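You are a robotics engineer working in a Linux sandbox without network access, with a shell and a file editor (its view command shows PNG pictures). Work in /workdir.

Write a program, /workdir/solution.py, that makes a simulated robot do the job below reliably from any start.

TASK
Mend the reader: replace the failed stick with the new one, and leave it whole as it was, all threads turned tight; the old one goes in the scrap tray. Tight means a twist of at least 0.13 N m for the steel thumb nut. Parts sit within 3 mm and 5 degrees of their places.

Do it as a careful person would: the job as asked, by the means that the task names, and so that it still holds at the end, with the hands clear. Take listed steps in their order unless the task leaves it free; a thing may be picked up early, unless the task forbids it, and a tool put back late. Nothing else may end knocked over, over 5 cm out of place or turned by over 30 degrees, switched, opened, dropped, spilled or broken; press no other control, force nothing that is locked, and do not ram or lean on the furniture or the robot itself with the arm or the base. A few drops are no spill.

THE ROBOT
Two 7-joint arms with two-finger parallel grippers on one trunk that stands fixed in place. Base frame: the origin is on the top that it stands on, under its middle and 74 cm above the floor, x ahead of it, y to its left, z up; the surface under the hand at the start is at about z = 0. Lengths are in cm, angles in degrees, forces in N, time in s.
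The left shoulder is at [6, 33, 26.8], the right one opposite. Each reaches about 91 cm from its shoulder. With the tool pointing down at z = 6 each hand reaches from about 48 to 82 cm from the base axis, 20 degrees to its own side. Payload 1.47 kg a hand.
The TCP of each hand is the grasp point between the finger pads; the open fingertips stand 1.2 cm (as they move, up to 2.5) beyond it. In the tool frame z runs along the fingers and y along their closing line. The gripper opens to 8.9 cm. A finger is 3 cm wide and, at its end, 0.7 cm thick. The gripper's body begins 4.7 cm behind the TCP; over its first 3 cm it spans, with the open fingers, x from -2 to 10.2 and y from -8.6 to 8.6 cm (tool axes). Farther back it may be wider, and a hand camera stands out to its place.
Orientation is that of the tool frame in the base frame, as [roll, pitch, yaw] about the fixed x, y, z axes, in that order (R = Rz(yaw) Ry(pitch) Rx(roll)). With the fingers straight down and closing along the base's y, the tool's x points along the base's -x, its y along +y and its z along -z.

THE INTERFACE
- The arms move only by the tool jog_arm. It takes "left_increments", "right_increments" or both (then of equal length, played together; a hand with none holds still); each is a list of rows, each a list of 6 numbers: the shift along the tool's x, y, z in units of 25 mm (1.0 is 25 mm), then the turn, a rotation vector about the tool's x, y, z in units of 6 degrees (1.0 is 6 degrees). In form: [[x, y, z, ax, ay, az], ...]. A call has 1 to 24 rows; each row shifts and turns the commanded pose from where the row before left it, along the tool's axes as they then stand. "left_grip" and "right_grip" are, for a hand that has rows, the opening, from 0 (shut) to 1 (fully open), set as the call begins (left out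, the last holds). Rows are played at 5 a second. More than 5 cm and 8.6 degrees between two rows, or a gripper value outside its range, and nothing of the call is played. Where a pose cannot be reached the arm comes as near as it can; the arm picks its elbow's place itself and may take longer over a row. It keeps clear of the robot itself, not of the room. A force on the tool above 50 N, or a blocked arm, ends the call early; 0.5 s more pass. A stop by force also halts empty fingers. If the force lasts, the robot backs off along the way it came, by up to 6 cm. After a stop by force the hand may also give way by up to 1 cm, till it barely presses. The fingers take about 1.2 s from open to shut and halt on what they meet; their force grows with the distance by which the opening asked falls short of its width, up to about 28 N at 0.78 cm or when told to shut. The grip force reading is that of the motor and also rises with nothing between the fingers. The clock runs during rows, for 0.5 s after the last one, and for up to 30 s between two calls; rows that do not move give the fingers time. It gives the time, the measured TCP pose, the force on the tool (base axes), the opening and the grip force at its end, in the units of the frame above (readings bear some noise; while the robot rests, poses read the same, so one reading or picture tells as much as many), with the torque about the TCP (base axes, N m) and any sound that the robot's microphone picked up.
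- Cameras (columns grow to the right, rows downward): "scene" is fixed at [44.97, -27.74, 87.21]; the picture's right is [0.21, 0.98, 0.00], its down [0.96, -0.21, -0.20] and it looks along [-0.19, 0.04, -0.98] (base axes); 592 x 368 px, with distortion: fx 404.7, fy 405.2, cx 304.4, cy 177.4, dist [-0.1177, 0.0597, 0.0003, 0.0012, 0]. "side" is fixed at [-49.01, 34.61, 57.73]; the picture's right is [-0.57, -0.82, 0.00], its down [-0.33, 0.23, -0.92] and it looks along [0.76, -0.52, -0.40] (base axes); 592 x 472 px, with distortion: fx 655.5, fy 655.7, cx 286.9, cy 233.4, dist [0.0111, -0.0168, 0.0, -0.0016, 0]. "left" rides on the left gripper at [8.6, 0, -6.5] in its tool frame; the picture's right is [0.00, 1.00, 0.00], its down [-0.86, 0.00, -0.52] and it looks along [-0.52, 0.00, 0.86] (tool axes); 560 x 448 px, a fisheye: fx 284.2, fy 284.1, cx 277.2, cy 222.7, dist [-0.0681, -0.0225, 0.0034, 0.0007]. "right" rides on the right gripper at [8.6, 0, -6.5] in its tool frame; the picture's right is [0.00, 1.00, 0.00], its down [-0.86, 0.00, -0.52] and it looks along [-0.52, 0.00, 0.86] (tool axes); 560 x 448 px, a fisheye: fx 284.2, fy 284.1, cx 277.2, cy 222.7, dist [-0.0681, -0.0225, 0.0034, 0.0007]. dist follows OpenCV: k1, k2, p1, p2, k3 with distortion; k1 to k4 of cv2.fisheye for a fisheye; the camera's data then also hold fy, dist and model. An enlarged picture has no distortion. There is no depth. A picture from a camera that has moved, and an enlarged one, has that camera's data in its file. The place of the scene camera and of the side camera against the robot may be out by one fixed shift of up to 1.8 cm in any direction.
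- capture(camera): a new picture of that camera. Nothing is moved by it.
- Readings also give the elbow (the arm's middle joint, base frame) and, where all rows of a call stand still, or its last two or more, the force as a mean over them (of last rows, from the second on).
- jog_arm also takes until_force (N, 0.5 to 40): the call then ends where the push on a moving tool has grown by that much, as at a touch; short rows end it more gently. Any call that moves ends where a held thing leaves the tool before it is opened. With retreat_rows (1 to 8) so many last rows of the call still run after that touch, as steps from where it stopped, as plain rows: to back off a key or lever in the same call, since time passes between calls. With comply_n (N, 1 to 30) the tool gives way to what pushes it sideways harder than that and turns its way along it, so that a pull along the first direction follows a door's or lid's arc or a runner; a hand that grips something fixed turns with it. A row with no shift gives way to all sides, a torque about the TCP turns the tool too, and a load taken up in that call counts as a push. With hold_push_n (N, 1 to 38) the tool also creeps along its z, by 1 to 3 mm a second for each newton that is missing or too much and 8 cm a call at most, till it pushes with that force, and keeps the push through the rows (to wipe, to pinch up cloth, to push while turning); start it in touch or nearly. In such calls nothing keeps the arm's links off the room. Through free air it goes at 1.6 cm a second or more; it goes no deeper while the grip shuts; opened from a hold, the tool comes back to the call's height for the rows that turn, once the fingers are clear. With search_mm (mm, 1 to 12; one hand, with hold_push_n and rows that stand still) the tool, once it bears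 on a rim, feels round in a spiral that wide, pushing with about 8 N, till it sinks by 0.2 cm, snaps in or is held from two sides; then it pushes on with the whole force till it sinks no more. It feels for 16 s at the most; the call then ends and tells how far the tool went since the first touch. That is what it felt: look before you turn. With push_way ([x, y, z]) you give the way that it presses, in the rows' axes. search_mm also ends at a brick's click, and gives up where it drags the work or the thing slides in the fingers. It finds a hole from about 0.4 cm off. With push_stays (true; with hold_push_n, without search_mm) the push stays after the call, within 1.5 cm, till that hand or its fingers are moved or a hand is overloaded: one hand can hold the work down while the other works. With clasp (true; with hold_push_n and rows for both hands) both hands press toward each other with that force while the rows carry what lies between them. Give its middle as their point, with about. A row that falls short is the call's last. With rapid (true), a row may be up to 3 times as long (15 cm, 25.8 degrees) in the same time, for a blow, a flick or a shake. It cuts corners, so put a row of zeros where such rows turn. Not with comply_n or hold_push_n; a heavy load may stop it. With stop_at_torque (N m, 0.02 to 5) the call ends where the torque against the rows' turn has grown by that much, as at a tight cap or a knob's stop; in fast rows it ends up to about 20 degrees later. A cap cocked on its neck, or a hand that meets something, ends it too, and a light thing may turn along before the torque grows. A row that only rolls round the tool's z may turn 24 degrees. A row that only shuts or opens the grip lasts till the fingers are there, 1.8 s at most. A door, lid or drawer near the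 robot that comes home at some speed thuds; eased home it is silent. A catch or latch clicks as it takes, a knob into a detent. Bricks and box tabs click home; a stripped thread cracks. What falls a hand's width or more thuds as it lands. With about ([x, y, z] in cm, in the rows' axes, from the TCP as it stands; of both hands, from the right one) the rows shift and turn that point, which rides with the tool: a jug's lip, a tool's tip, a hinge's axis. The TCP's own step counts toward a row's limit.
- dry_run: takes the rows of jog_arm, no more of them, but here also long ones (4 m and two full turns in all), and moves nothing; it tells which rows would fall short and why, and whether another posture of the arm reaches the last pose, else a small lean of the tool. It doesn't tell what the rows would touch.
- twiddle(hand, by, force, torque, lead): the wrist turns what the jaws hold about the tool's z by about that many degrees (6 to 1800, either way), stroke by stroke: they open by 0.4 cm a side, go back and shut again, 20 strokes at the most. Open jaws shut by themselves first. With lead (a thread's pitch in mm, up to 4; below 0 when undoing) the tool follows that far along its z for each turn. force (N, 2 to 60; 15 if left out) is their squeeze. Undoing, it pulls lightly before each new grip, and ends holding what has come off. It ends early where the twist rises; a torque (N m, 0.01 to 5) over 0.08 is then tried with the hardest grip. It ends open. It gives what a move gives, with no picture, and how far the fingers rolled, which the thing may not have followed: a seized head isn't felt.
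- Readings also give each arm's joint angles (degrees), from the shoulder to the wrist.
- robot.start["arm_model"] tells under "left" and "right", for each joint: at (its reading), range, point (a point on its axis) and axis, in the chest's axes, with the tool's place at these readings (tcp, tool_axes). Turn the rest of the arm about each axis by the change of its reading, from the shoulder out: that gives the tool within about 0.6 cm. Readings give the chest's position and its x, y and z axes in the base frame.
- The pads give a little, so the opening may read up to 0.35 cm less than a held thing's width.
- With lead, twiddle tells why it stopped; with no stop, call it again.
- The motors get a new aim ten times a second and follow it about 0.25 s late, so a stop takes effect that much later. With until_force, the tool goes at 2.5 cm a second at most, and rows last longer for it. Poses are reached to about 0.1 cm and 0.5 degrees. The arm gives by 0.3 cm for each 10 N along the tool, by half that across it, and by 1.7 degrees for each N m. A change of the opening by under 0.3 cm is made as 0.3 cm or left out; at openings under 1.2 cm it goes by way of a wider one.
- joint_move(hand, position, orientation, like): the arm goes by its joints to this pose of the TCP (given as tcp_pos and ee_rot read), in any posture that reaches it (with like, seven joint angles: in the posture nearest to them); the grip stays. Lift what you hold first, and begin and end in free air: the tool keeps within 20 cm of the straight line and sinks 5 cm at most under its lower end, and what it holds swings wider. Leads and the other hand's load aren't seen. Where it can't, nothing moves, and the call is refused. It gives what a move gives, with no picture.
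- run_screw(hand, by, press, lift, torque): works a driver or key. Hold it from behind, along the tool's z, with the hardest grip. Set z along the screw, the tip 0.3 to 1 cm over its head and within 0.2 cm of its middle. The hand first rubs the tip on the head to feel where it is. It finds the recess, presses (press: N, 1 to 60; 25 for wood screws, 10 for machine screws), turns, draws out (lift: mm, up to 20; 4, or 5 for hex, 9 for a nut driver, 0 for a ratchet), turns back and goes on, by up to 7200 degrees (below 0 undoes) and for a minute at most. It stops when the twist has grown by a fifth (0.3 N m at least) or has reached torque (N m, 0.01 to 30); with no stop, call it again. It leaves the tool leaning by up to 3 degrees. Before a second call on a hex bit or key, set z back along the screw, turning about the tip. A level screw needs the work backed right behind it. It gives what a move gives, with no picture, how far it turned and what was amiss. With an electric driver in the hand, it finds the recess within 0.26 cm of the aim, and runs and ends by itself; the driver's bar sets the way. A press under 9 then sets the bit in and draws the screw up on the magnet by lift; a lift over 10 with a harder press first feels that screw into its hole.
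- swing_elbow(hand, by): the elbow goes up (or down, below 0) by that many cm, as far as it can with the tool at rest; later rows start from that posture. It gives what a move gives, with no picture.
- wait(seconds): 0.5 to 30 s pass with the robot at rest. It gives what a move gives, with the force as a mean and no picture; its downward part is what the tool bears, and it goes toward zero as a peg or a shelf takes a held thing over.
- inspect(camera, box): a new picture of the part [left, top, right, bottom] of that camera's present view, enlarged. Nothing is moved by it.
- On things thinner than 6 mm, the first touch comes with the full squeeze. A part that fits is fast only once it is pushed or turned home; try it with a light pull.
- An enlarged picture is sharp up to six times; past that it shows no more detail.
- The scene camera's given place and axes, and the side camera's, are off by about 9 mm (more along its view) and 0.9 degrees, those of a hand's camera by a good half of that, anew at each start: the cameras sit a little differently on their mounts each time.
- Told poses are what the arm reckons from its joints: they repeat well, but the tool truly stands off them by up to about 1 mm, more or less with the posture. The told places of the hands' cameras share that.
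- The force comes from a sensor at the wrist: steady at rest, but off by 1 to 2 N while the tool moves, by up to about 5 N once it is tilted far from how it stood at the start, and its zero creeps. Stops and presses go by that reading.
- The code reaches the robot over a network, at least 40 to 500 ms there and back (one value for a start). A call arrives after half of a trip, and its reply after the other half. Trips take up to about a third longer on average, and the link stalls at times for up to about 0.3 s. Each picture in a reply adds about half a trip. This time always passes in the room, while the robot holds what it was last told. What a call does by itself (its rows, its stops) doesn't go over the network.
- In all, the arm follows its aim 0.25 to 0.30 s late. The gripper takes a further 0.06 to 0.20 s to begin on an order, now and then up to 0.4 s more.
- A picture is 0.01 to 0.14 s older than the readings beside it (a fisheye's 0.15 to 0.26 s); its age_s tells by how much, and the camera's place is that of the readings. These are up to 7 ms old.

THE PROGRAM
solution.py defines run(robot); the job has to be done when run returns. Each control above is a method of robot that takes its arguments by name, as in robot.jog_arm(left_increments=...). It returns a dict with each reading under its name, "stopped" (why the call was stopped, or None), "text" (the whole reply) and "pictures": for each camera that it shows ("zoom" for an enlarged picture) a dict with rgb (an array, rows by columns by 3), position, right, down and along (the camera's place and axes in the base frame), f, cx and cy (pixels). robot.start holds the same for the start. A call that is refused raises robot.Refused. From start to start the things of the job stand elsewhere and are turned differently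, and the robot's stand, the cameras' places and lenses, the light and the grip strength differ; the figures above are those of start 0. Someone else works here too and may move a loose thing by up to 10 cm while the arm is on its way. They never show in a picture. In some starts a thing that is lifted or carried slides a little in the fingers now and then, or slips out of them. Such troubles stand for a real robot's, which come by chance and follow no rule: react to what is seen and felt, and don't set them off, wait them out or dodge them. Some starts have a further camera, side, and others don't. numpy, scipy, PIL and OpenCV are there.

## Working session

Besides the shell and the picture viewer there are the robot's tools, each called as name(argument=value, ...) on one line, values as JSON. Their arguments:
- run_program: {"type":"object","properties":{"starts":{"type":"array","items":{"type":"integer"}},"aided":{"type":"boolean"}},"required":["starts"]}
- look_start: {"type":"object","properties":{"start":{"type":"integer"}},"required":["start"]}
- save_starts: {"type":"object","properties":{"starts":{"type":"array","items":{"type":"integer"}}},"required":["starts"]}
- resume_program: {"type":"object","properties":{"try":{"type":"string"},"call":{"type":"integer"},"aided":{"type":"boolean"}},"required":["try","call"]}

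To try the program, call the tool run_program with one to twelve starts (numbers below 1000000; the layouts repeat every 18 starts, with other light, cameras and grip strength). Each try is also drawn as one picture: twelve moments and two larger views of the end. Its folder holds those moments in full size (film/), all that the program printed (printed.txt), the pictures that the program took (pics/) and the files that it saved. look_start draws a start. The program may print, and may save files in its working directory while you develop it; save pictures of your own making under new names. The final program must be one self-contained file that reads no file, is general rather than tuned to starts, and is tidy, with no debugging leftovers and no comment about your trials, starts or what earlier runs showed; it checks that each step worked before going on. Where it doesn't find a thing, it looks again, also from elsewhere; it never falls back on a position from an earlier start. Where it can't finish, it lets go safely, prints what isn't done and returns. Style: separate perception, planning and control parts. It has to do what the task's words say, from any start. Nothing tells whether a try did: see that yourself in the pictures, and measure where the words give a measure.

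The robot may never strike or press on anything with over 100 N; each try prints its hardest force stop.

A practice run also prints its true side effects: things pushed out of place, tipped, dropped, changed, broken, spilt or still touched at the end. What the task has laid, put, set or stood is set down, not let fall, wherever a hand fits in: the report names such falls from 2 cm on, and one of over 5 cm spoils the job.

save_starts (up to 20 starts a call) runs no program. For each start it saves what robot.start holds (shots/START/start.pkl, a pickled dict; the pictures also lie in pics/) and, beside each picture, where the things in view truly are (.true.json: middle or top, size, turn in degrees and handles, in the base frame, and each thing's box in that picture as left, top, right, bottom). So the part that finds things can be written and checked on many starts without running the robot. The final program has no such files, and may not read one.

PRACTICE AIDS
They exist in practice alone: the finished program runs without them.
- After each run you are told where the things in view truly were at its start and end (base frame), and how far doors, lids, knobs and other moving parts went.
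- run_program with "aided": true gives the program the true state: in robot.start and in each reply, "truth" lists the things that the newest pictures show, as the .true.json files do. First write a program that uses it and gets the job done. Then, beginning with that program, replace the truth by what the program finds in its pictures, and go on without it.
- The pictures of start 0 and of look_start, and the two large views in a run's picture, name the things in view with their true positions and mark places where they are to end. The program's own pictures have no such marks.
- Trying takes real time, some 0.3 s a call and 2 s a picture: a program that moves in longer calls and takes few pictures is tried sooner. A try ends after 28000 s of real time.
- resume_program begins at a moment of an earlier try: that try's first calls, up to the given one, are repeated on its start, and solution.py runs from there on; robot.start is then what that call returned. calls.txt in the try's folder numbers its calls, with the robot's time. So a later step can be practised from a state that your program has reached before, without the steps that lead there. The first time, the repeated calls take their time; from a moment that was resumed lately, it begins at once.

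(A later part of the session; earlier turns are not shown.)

```bash
cd /workdir && wc -l src/*.py && cat src/40_arm.py
```

```text
   176 src/00_head.py
   276 src/10_parts.py
   250 src/20_vision.py
   242 src/25_search.py
   135 src/27_world.py
    99 src/30_arms.py
   266 src/33_planner.py
   195 src/36_grasps.py
   259 src/40_arm.py
   221 src/43_scout.py
   292 src/46_handler.py
   401 src/50_job.py
  2812 total


# ======================================================================================
# Control
# ======================================================================================

STILL, UP = np.zeros(6), np.array([0.0, 0.0, 1.0])


class Arm:
    """One arm with its gripper and camera.

    pose is where the tool is read to be.  aim is where it was told to be, which is what rows start from;
    the two differ by the arm's give while it is strained by a push or pull.
    """

    ROW_UNITS, FULL_OPENING = np.array([2.5, 2.5, 2.5, 6, 6, 6]), 8.9
    GIVE = 0.045    # cm for each N

    def __init__(self, robot, name, world, arms):
        self.robot, self.name, self.world, self.arms = robot, name, world, arms
        self.chain = Chain(robot.start["arm_model"][name], robot.start["chest position"])
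        self.camera = Camera(robot, name, doubt=3.0)
        self.at_rest = self.strained = self.bumped = False
        self.asked_opening = self.FULL_OPENING
        self.dead_ends = []     # tool poses that it failed to get to
        self.read(robot.start)
        self.aim, self.free_force = self.pose, self.force
        self.mount = inverse(self.pose) @ self.camera.first.pose

    def read(self, reply):
        self.pose = shift(*reply[f"{self.name}_tcp_pos"])
        self.pose[:3, :3] = Rotation.from_euler("xyz", reply[f"{self.name}_ee_rot"], degrees=True).as_matrix()
        self.joints = np.array(reply[f"{self.name}_joint angles"])
        self.force, self.torque = np.array(reply[f"{self.name}_force"]), np.array(reply[f"{self.name}_wrist_torque"])
        self.opening = reply[f"{self.name}_grip_width"]
        self.heard = reply.get("heard")
        self.world.put(self.name, self.pose)

    @property
    def load(self):
        """The name of the part in the fingers, if any."""
        return next(iter(self.world.riders(self.name)), None)

    def call(self, control, **arguments):
        try:
            reply = getattr(self.robot, control)(**arguments)
        except self.robot.Refused as refusal:
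            raise Failure(f"the robot refused a move ({refusal})") from refusal
        for arm in self.arms.values():
            arm.read(reply)
            if reply["stopped"] and arm.strained:       # a stop gives both arms a new aim
                arm.aim = shift(*-self.GIVE * arm.push) @ arm.pose
        return reply["stopped"]

    def jog(self, steps, opening=None, **options):
        """Plays steps along the tool's axes; gives the reason if they were cut short."""
        options[f"{self.name}_increments"] = (np.array(steps) / self.ROW_UNITS).tolist()
        if opening is not None:
            self.asked_opening = opening
            options[f"{self.name}_grip"] = float(np.clip(opening / self.FULL_OPENING, 0, 1))
        stopped = self.call("jog_arm", **options)
        self.track(functools.reduce(nudge, steps, self.aim), stopped)
        return stopped

    def track(self, aim, stopped):
        """Notes the aim after a move.  The tool stands a little off it by chance, so readings count in part."""
        if self.strained:
            self.aim = self.aim if stopped else aim
        elif not stopped and self.is_at(aim, 0.16, 0.8):
            self.aim = nudge(aim, 0.3 * between(aim, self.pose))
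        else:
            self.aim = self.pose
        self.feel_load(stopped)

    def feel_load(self, stopped):
        """Raises Dropped if the fingers have closed where the load was."""
        name = self.load
        if name and stopped:
            self.call("wait", seconds=0.6)
        if name and abs(self.opening - GRASPS[name].width) > 0.4:
            self.world.put(name, levelled(self.world.pose(name)))
            self.strained = False
            self.grip(GRASPS[name].opening)
            raise Dropped(f"the {name} slipped out of the fingers")

    def grip(self, opening):
        self.jog([STILL], opening)

    def glide(self, poses, pace=3.5, opening=None, **options):
        """Goes straight through the poses at so many cm a row; a pose given twice is a short halt."""
        steps, here = [], self.aim
        for pose in poses:
            distance, angle = apart(here, pose)
            count = int(max(distance / pace, angle / 7.5)) + 1
            way, rotation = (place_of(pose) - place_of(here)) / count, between(here, pose)[3:] / count
            for _ in range(count):
                steps.append(np.r_[way @ here[:3, :3], rotation])
                here = nudge(here, steps[-1])
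        steps.append(STILL)
        for first in range(0, len(steps), 24):
            stopped = self.jog(steps[first:first + 24], opening, **options)
            if stopped:
                return stopped
        return None

    def is_at(self, pose, distance=0.6, angle=2.5):
        return bool(np.all(np.less(apart(self.pose, pose), (distance, angle))))

    def move(self, *poses, pace=3.5):
        """Goes through free air."""
        stopped = self.glide(poses, pace)
        if stopped:
            raise Failure(f"the {self.name} arm was stopped ({stopped})")
        if not self.is_at(poses[-1], 1.5, 5):
            self.dead_ends.append(poses[-1])
            raise Unreachable(f"the {self.name} arm falls short")

    def settle(self, pose):
        """Goes to a nearby pose and makes up for the small errors of the move."""
        for _ in range(3):
            if np.any(np.greater(apart(self.aim, pose), (0.035, 0.25))):
                self.move(pose, pace=1.5)

    def feel(self, pose, force, pace):
        """Goes toward a pose until it touches something; tells whether it did."""
        touched = self.glide([pose], pace, until_force=force) is not None
        if not touched and not self.is_at(pose, 0.25 + self.GIVE * force):
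            self.dead_ends.append(pose)
        return touched

    def rise(self, height, pace=1.5):
        self.move(raised(self.aim, height), pace=pace)

    def jump(self, pose, posture):
        """Goes by the joints, which can change the arm's posture; tells whether the robot found a way."""
        angles = Rotation.from_matrix(pose[:3, :3]).as_euler("xyz", degrees=True)
        try:
            stopped = self.call("joint_move", hand=self.name, position=place_of(pose).tolist(),
                                orientation=angles.tolist(), like=np.asarray(posture).tolist())
        except Failure:
            return False
        self.track(pose, stopped)
        return not stopped

    def step_along(self, way, length):
        return np.r_[length * way @ self.pose[:3, :3], 0, 0, 0]

    @property
    def push(self):
        """The force on the tool, less what was read when it was last known to be free."""
        return self.force - self.free_force

    def zero_force(self):
        self.free_force = self.force

    def urge(self, way, limit, travel):
        """Pushes or pulls bit by bit and gives way sideways; true once it clicks or has come so far with ease."""
        start, bearing, self.strained = place_of(self.pose), self.push, True
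        for _ in range(30):
            sideways = np.cross(way, np.cross(self.push - bearing, way))
            stopped = self.jog([self.step_along(way + sideways / 6, 0.07)] * 2 + [STILL])
            resistance = -self.push @ way
            if self.heard:
                return True
            if stopped or resistance > limit or (place_of(self.pose) - start) @ way > travel:
                return not stopped and resistance < 4
        return False

    def bear(self, force):
        """Leans on what it touches; true once the tool bears this force, or at a click."""
        start, self.strained = place_of(self.pose), True
        for _ in range(16):
            surplus = self.push - force
            if np.linalg.norm(surplus) < 2.5 or self.heard:
                return True
            step = self.step_along(unit(surplus), min(0.013 * np.linalg.norm(surplus), 0.14))
            if self.jog([step, step, STILL]) or np.linalg.norm(place_of(self.pose) - start) > 0.8:
                break
        return False

    def ease(self):
        """Takes the strain off the tool without moving it."""
        self.glide([self.pose], 0.3)
        self.strained = False

    def wiggle(self):
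        """Circles on what it touches, pressing lightly, so that a part finds its hole."""
        pressed, self.strained = raised(self.aim, -0.2), True
        rings = np.vstack([polygon(0, 0, radius, 8) for radius in (0.15, 0.26)])
        self.glide([pressed] + [shift(x, y) @ pressed for x, y in rings] + [pressed])
        self.ease()


class Mover:
    """Brings the hands from place to place."""

    def __init__(self, robot):
        self.world, self.floor = World(), Floor()
        self.arms = {}
        self.arms.update({hand: Arm(robot, hand, self.world, self.arms) for hand in HANDS})
        self.planner = Planner(self.arms, self.world, self.floor)

    def travel(self, arm, goal, then=None, swing=0.0):
        """Goes over all things to the goal, in a posture from which `then` can follow; true if it got there."""
        then = goal if then is None else then
        arm.at_rest = False
        for attempt in range(3):
            path, cost = self.planner.route(arm.name, goal, then, swing)
            station, posture, least = self.planner.approach(arm.name, then, swing)
            if attempt or cost > least + self.planner.JUMP * (2 if arm.load else 1):
                self.regroup(arm, station, posture)
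                path, _ = self.planner.route(arm.name, goal, then, swing)
            if self.follow(arm, path):
                return True
            if arm.bumped:
                break
        arm.dead_ends.append(then)
        return False

    @staticmethod
    def follow(arm, path):
        arm.bumped = not arm.is_at(path[-1], 0.15, 0.6) and bool(arm.glide(path, 2.2 if arm.load else 3.5))
        if arm.bumped:
            arm.dead_ends.append(arm.pose)
        return not arm.bumped and arm.is_at(path[-1])

    def regroup(self, arm, station, posture):
        """Goes up, and by the joints to a posture high over the table."""
        above = self.planner.station(arm.name, arm.pose)
        self.follow(arm, self.planner.route(arm.name, above, above)[0])
        if not arm.jump(station, posture):
            arm.jump(*self.planner.approach(arm.name, above)[:2])
            if not arm.jump(station, posture):
                self.follow(arm, self.planner.route(arm.name, station, station)[0])
                arm.jump(station, posture)

    def rest(self, arm):
        if not arm.at_rest and not self.travel(arm, self.planner.rest_pose(arm.name)):
            raise Failure(f"the {arm.name} arm finds no way back")
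        arm.at_rest = True

    def clear_view(self):
        for arm in self.arms.values():
            self.rest(arm)

    def use(self, hand):
        """Gets the other arm out of the way."""
        self.rest(self.arms[other_hand(hand)])
        return self.arms[hand]

    def hover_over(self, place, height, azimuths=range(0, 360, 45)):
        """Brings an empty hand over a place, its camera toward one of the azimuths; gives its arm."""
        tools = [shift(*place[:2], height) @ pointing_down(azimuth) for azimuth in azimuths]
        for _ in range(3):
            hand, index = self.planner.choose_visit(tools, [hand for hand in HANDS if not self.arms[hand].load])
            if self.travel(self.use(hand), self.planner.cleared(hand, tools[index])):
                return self.arms[hand]
        raise Unreachable("no hand finds a way there")
```

```bash
cd /workdir && cat src/00_head.py src/10_parts.py
```

```text
"""Mends the M.2 stick reader: takes it apart, swaps the stick and builds it up again.

Lengths are in cm, angles in degrees, forces in N.  Poses are 4 x 4 matrices in the
robot's base frame.  The file has five parts: geometry, part models, perception,
planning and control; the job itself is at the end.
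"""
import collections
import contextlib
import copy
import functools
import itertools

import cv2
import numpy as np
from scipy.spatial.transform import Rotation

HANDS = ("left", "right")


class Failure(Exception):
    """A step did not work."""


class Unreachable(Failure):
    """No hand gets to a pose."""


class Dropped(Failure):
    """A part has left the fingers, or the place where it was put."""


def other_hand(hand):
    return HANDS[hand == "left"]


# ======================================================================================
# Geometry
# ======================================================================================

def shift(x=0.0, y=0.0, z=0.0):
    pose = np.eye(4)
    pose[:3, 3] = x, y, z
    return pose


def turn(x=0.0, y=0.0, z=0.0):
    """The pose of a rotation vector given in degrees."""
    pose = np.eye(4)
    pose[:3, :3] = Rotation.from_rotvec(np.radians([x, y, z])).as_matrix()
    return pose


def flat(x, y, z, yaw):
    return shift(x, y, z) @ turn(z=yaw)


def nudge(pose, step):
    """The pose moved by [x, y, z, ax, ay, az] along and about its own axes."""
    return pose @ shift(*step[:3]) @ turn(*step[3:])


def inverse(pose):
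    back = np.eye(4)
    back[:3, :3] = pose[:3, :3].T
    back[:3, 3] = -pose[:3, :3].T @ pose[:3, 3]
    return back


def between(start, end):
    """The step that nudges one pose into another."""
    change = inverse(start) @ end
    return np.r_[change[:3, 3], np.degrees(Rotation.from_matrix(change[:3, :3]).as_rotvec())]


def apart(first, second):
    """Distance and angle between two poses."""
    step = between(first, second)
    return np.linalg.norm(step[:3]), np.linalg.norm(step[3:])


def carry(pose, points):
    return np.asarray(points, float) @ pose[:3, :3].T + pose[:3, 3]


def place_of(pose):
    return pose[:3, 3].copy()


def yaw_of(pose):
    return np.degrees(np.arctan2(pose[1, 0], pose[0, 0]))


def lean_of(pose):
    """Angle between the pose's z and the vertical."""
    return np.degrees(np.arccos(np.clip(pose[2, 2], -1, 1)))


def levelled(pose):
    """The pose set upright on the table."""
    return flat(*place_of(pose)[:2], 0, yaw_of(pose))


def raised(pose, height):
    return shift(z=height) @ pose


def wrap(angle):
    return (angle + 180) % 360 - 180


def unit(vectors):
    return vectors / np.maximum(np.linalg.norm(vectors, axis=-1, keepdims=True), 1e-9)


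def pointing_down(azimuth, tilt=0.0):
    """A tool with its camera toward the azimuth; tilt > 0 leans the wrist to that side."""
    return turn(z=azimuth) @ turn(y=tilt) @ turn(x=180)


def rectangle(x0, x1, half):
    return np.array([[x0, -half], [x1, -half], [x1, half], [x0, half]], float)


def polygon(x, y, radius, sides=16, phase=0.0):
    angles = np.radians(phase) + np.arange(sides) * 2 * np.pi / sides
    return np.c_[x + radius * np.cos(angles), y + radius * np.sin(angles)]


class Solid:
    """A convex body, as the half spaces normal . point <= offset."""

    def __init__(self, normals, offsets):
        self.normals, self.offsets = normals, offsets

    @classmethod
    def prism(cls, outline, bottom, top):
        sides = np.roll(outline, -1, 0) - outline
        normals = unit(np.c_[sides[:, 1], -sides[:, 0], np.zeros(len(sides))])
        offsets = (normals[:, :2] * outline).sum(1)
        return cls(np.vstack([normals, [0, 0, 1], [0, 0, -1]]), np.r_[offsets, top, -bottom])

    @classmethod
    def box(cls, x, y, z):
        return cls(np.vstack([np.eye(3), -np.eye(3)]),
                   np.array([x[1], y[1], z[1], -x[0], -y[0], -z[0]], float))

    def moved(self, pose):
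        normals = self.normals @ pose[:3, :3].T
        return Solid(normals, self.offsets + normals @ pose[:3, 3])

    def grown(self, margin):
        return Solid(self.normals, self.offsets + margin)

    def distance(self, points):
        """A lower bound of each point's distance; below 0 inside."""
        return (points @ self.normals.T - self.offsets).max(-1)

    def hides(self, points, eye):
        """Whether the body lies between each point and the eye."""
        near = points @ self.normals.T - self.offsets + 0.004
        far = self.normals @ eye - self.offsets + 0.004
        slope = far - near
        crossing = -near / np.where(np.abs(slope) < 1e-9, 1e-9, slope)
        enters = np.where(slope < 0, crossing, 0).max(1)
        leaves = np.where(slope >= 0, crossing, 1).min(1)
        return np.maximum(enters, 0) < np.minimum(leaves, 1)


class Ball:
    def __init__(self, middle, radius):
        self.middle, self.radius = middle, radius

    def hides(self, points, eye):
        """Whether the ball lies on the line from each point to the eye."""
        toward = self.middle - eye
        return unit(points - eye) @ toward > np.sqrt(max(toward @ toward - self.radius ** 2, 0))
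# ======================================================================================
# Part models.  Each part's frame lies under its middle, x along it; the reader's x
# points to the socket.
# ======================================================================================

STUD_X, STUD_TOP, PLATE_TOP = 8.0, 3.9, 1.2
NUTS = ("first nut", "second nut")
SEATS = {"old stick": shift(0.6, 0, 1.4), "new stick": shift(0.6, 0, 1.4), "plug": shift(-4.2, 0, 1.62),
         "heat sink": shift(z=2.2), "hood": shift(z=2.6),
         "first nut": shift(-STUD_X, 0, 2.9), "second nut": shift(STUD_X, 0, 2.9)}
THREAD_LENGTH = 0.5     # a nut that has run off its thread rests this much above its seat
PLUG_PROUD = 0.16       # a plug that has not snapped in stands this much above its seat
STICK_TRAVEL = 0.57     # a stick lifts out this far behind its seat
NUT_HEIGHT, STICK_HEIGHT, PLUG_HEIGHT, PIN_LENGTH, TRAY_FLOOR = 1.1, 0.8, 1.225, 0.8, 0.4


class Shape:
    """What the cameras can see of a part: edges, round rods, solids and coloured spots.

    face: the height of the face by which it is best known from above.
    repeat: the turn after which it looks the same, 0 for a round part.
    echoes: shifts along x that bring some of its edges onto others.
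    telltales: the colours without which it is something else.
    """

    def __init__(self, face, repeat, spacing=0.2, echoes=(), telltales=()):
        self.face, self.repeat, self.spacing, self.echoes, self.telltales = face, repeat, spacing, echoes, telltales
        self.points, self.tangents, self.weights = np.zeros((0, 3)), np.zeros((0, 3)), np.zeros(0)
        self.rods, self.blocks, self.solids, self.spots = [], [], [], {}

    @property
    def radius(self):
        return np.linalg.norm(self.points[:, :2], axis=1).max()

    def _add(self, points, tangents, weight):
        self.points = np.vstack([self.points, points])
        self.tangents = np.vstack([self.tangents, tangents])
        self.weights = np.r_[self.weights, np.full(len(points), weight)]

    def line(self, start, end, weight=1.0, trim=0.1):
        start, end = np.array(start, float), np.array(end, float)
        length, way = np.linalg.norm(end - start), unit(end - start)
        count = max(2, round((length - 2 * trim) / self.spacing))
        steps = trim + (np.arange(count) + 0.5) / count * (length - 2 * trim)
        self._add(start + steps[:, None] * way, np.tile(way, (count, 1)), weight)

    def loop(self, outline, z, weight=1.0, trim=0.1, sides=None):
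        for side in range(len(outline)) if sides is None else sides:
            self.line([*outline[side], z], [*outline[(side + 1) % len(outline)], z], weight, trim)

    def circle(self, x, y, z, radius, weight=1.0):
        ring = polygon(0, 0, 1, max(16, round(2 * np.pi * radius / self.spacing)), 4)
        self._add(np.c_[[x, y] + radius * ring, np.full(len(ring), z)],
                  np.c_[-ring[:, 1], ring[:, 0], np.zeros(len(ring))], weight)

    def rod(self, x, y, radius, bottom, top, weight=1.0):
        self.rods.append((np.array([x, y]), radius, bottom, top, weight))
        self.block(polygon(x, y, radius - 0.005), bottom, top)

    def block(self, outline, bottom, top):
        self.blocks.append((outline, bottom, top))
        self.solids.append(Solid.prism(outline, bottom, top))

    def slab(self, outline, bottom, top, trim=0.1):
        self.loop(outline, top, trim=trim)
        self.block(outline, bottom, top)

    def add_spots(self, colour, spots):
        self.spots[colour] = np.vstack([self.spots.get(colour, np.zeros((0, 3))), spots])

    def paint(self, colour, xs, ys, z):
        self.add_spots(colour, list(itertools.product(xs, ys, [z])))

    def paint_round(self, colour, radius, z):
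        self.add_spots(colour, np.c_[polygon(0, 0, radius + 0.02, 8), np.full(8, z)])

    def corners(self):
        return np.vstack([np.c_[outline, np.full(len(outline), z)]
                          for outline, bottom, top in self.blocks for z in (bottom, top)])

    def edges_for(self, eye):
        """All edge points with their tangents and weights; a rod's sides depend on the eye."""
        points, tangents, weights = [self.points], [self.tangents], [self.weights]
        for middle, radius, bottom, top, weight in self.rods:
            toward = eye[:2] - middle
            if weight and np.linalg.norm(toward) > 4 * radius:
                heights = np.linspace(bottom + 0.1, top - 0.1, 8)
                for side in (-1, 1):
                    angle = np.arctan2(toward[1], toward[0]) + side * np.arccos(radius / np.linalg.norm(toward))
                    foot = middle + radius * np.array([np.cos(angle), np.sin(angle)])
                    points.append(np.c_[np.tile(foot, (8, 1)), heights])
                    tangents.append(np.tile([0.0, 0.0, 1.0], (8, 1)))
                    weights.append(np.full(8, weight))
        return np.vstack(points), np.vstack(tangents), np.concatenate(weights)

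    def add(self, other, pose):
        """Takes in another shape that stands upright at this pose."""
        rotation, (x, y, z) = pose[:2, :2].T, place_of(pose)
        self.points = np.vstack([self.points, carry(pose, other.points)])
        self.tangents = np.vstack([self.tangents, other.tangents @ pose[:3, :3].T])
        self.weights = np.r_[self.weights, other.weights]
        self.rods += [(middle @ rotation + [x, y], radius, bottom + z, top + z, weight)
                      for middle, radius, bottom, top, weight in other.rods]
        for outline, bottom, top in other.blocks:
            self.block(outline @ rotation + [x, y], bottom + z, top + z)
        for colour, spots in other.spots.items():
            self.add_spots(colour, carry(pose, spots))
        if other.radius > self.radius / 2 and other.face + z > self.face:
            self.face, self.repeat = other.face + z, min(self.repeat, other.repeat)


def base_shape():
    shape = Shape(PLATE_TOP, 360)
    shape.slab(rectangle(-9.4, 9.4, 3.3), 0, PLATE_TOP - 0.01)
    shape.loop(rectangle(-3.4, 6.6, 2.4), PLATE_TOP)
    shape.slab(rectangle(4.0, 4.8, 1.3), PLATE_TOP, 1.92)
    shape.paint("blue", np.linspace(-2.5, 6, 6), (-1.9, 1.9), PLATE_TOP)
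    shape.paint("grey", np.linspace(-8.5, 8.5, 6), (-2.85, 2.85), PLATE_TOP)
    for x in (-STUD_X, STUD_X):
        shape.slab(polygon(x, 0, 0.6, 6, 30), PLATE_TOP, 2.2, trim=0.05)
        shape.rod(x, 0, 0.25, 2.2, STUD_TOP - 0.15)
        shape.block(polygon(x, 0, 0.17), STUD_TOP - 0.15, STUD_TOP)
    return shape


def sink_shape():
    shape = Shape(0.4, 180)
    shape.slab(rectangle(-9, 9, 2.2), 0, 0.4, trim=0.25)
    shape.loop(rectangle(-9, 9, 2.2), 0, 0.3, trim=0.25)
    shape.loop(rectangle(-3.1, 3.1, 2.15), 1.7, 0.5, sides=(0, 2))
    shape.block(rectangle(-3.1, 3.1, 2.15), 0.4, 1.7)
    for side in (-1, 1):
        shape.circle(side * STUD_X, 0, 0.4, 0.295)
        shape.circle(side * 4.2, 0, 0.4, 0.85)
    shape.paint("grey", (-7, -6, 6, 7), (-1.5, 1.5), 0.4)
    return shape


def hood_shape():
    shape = Shape(2.4, 180)
    shape.slab(rectangle(-5.55, 5.55, 2.4), 0, 2.4, trim=0.2)
    shape.loop(rectangle(-2, 2, 2), 2.4)
    shape.slab(rectangle(-9, 9, 1.4), 0, 0.3, trim=0.2)
    shape.loop(rectangle(-9, 9, 1.4), 0, 0.3, trim=0.2)
    for side in (-1, 1):
        shape.circle(side * STUD_X, 0, 0.3, 0.295)
    shape.paint("blue", (-4.8, -3.8, -2.8, 2.8, 3.8, 4.8), (-1.6, 0, 1.6), 2.4)
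    shape.paint("blue", (-6.9, -6.3, 6.3, 6.9), (-0.9, 0.9), 0.3)
    shape.paint("dark", (-1.3, 0, 1.3), (-1.3, 0, 1.3), 2.4)
    return shape


def nut_shape():
    shape = Shape(NUT_HEIGHT, 0, spacing=0.1)
    shape.circle(0, 0, NUT_HEIGHT, 1.02, 0.5)
    shape.circle(0, 0, NUT_HEIGHT, 0.28)
    shape.block(polygon(0, 0, 1.0), 0, NUT_HEIGHT)
    shape.paint("grey", (-0.5, 0.5), (-0.5, 0.5), NUT_HEIGHT)
    return shape


def plug_shape():
    shape = Shape(PLUG_HEIGHT, 0, spacing=0.1)
    for z, radius, weight in ((PLUG_HEIGHT, 0.68, 0.5), (1.135, 0.74, 0.5), (0, 0.74, 0.5), (-PIN_LENGTH, 0.14, 0.3)):
        shape.circle(0, 0, z, radius, weight)
    shape.block(polygon(0, 0, 0.67), 1.135, PLUG_HEIGHT - 0.01)
    shape.rod(0, 0, 0.74, 0, 1.13)
    shape.rod(0, 0, 0.25, -0.55, 0, 0.5)
    shape.block(polygon(0, 0, 0.13), -PIN_LENGTH, -0.55)
    shape.paint("yellow", (-0.3, 0, 0.3), (-0.3, 0, 0.3), PLUG_HEIGHT)
    return shape


def fallen_nut_shape():
    shape = Shape(NUT_HEIGHT, 0, spacing=0.1)
    shape.rod(0, 0, 1.06, 0.08, NUT_HEIGHT - 0.08)
    shape.block(polygon(0, 0, 0.95), 0, NUT_HEIGHT)
    for z, paint in ((0, -0.04), (NUT_HEIGHT, NUT_HEIGHT)):
        shape.circle(0, 0, z, 1.02, 0.5)
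        shape.circle(0, 0, z, 0.28)
        shape.paint("grey", (-0.5, 0.5), (-0.5, 0.5), paint)
    return shape


def fallen_plug_shape():
    shape = plug_shape()
    for radius, z in ((0.75, 0.3), (0.75, 0.9), (0.25, -0.5)):
        shape.paint_round("yellow", radius, z)
    return shape


def stick_shape(label):
    shape = Shape(STICK_HEIGHT, 360, spacing=0.15, echoes=(-0.8, -0.4, 0.4, 0.8), telltales=(label, "copper"))
    shape.slab(rectangle(-3.4, 3.4, 1.1), 0, STICK_HEIGHT - 0.01)
    shape.loop(rectangle(-3.0, 3.0, 0.95), STICK_HEIGHT - 0.01)
    shape.loop(rectangle(-4.38, -3.4, 1.1), 0.22, 2.2, sides=(0, 2, 3))      # only the ends show which way it lies
    shape.loop(rectangle(3.4, 3.82, 1.0), 0.22, 2.2, sides=(0, 1, 2))
    shape.block(rectangle(-4.38, -3.4, 1.1), 0.1, 0.22)
    shape.block(rectangle(3.4, 3.82, 1.0), 0.1, 0.22)
    shape.paint(label, (-2.75, 2.75), (-0.6, 0, 0.6), STICK_HEIGHT)
    shape.paint("copper", (-3.2, 3.2), (-0.6, 0, 0.6), STICK_HEIGHT)
    shape.paint("green", (-4.2, -3.9), (-0.7, 0, 0.7), 0.22)
    return shape


def tray_shape():
    shape = Shape(2.2, 180, spacing=0.3)
    shape.loop(rectangle(-6.5, 6.5, 3.75), 2.2, trim=1.0)
    shape.block(rectangle(-6.3, 6.3, 3.55), 0, TRAY_FLOOR)
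    for side in (-1, 1):
        shape.block(rectangle(-6.4, 6.4, 0.15) + [0, side * 3.5], 0, 2.1)
        shape.block(rectangle(-0.15, 0.15, 3.6) + [side * 6.25, 0], 0, 2.1)
    shape.paint("red", np.linspace(-5.5, 5.5, 6), (-2.8, 2.8), 2.2)
    shape.paint("red", (-5.5, 5.5), (-1, 1), 2.2)
    return shape


SHAPES = {"reader": base_shape(), "heat sink": sink_shape(), "hood": hood_shape(), "plug": plug_shape(),
          "first nut": nut_shape(), "second nut": nut_shape(), "tray": tray_shape(),
          "old stick": stick_shape("red"), "new stick": stick_shape("green")}


def aslant(name, lean):
    """A round part that leans by this angle about its y, with a rim on the table."""
    radius, height = (0.75, PLUG_HEIGHT) if name == "plug" else (1.06, NUT_HEIGHT)
    sine, cosine = np.abs([np.sin(np.radians(lean)), np.cos(np.radians(lean))])
    return shift(z=radius * sine + height / 2 * cosine) @ turn(y=lean) @ shift(z=-height / 2)


UPRIGHT = np.eye(4)
FALLEN_SHAPES = {**SHAPES, "plug": fallen_plug_shape(), **dict.fromkeys(NUTS, fallen_nut_shape())}
RESTS = {**dict.fromkeys(SHAPES, [UPRIGHT]),        # the ways in which a part may lie after a fall
         **{nut: [UPRIGHT, aslant(nut, -90)] for nut in NUTS},
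         "plug": [UPRIGHT, aslant("plug", -90), aslant("plug", 180)]}


def finger_reach(opening):
    """How far the fingertips stand beyond the TCP."""
    return np.sqrt(5.5 ** 2 - (opening / 2 - 0.9) ** 2) - 3.0


def hand_boxes(opening):
    """The hand as boxes (x, y, z) in the tool frame: four for the fingers, then the rest."""
    tip, half = finger_reach(opening), opening / 2
    knuckle = 5.3 + 0.38 * opening
    boxes = []
    for side in (-1, 1):
        boxes.append(((-1.6, 1.6), sorted((side * half, side * (half + 0.75))), (tip - 4.7, tip)))
        boxes.append(((-0.9, 0.9), sorted((side * half, side * (half + 1.6))), (tip - 4.7, tip - 1.15)))
    return boxes + [((-1.8, 1.8), (-half - 2.2, half + 2.2), (-5.0, tip - 3.8)),
                    ((-1.8, 1.8), (-knuckle, knuckle), (-8.5, -4.0)),
                    ((-2.9, 2.9), (-5.2, 5.2), (-8.5, -4.7)),
                    ((-3.8, 3.8), (-5.3, 5.3), (-18.5, -8.5)),
                    ((-5.7, -3.4), (-2.2, 2.2), (-12.7, -8.5)),
                    ((3.8, 8.0), (-0.6, 0.6), (-14.0, -8.5)),
                    ((7.4, 11.2), (-1.8, 1.8), (-10.5, -6.8)),
                    ((-3.9, 3.9), (-3.9, 3.9), (-29.5, -18.5))]


def hand_solids(tool, opening):
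    return [Solid.box(*box).moved(tool) for box in hand_boxes(opening)]


def box_edges(box, spacing):
    """Points along a box's edges."""
    axes = [np.linspace(low, high, int((high - low) / spacing) + 2) for low, high in box]
    grid = np.array(list(itertools.product(*axes)))
    return grid[sum(np.isin(grid[:, k], box[k]) * 1 for k in range(3)) >= 2]


def finger_points(opening):
    return np.vstack([box_edges(box, 0.35) for box in hand_boxes(opening)[:4]])


def hand_points(opening):
    return np.vstack([box_edges(box, 1.2) for box in hand_boxes(opening)])
```

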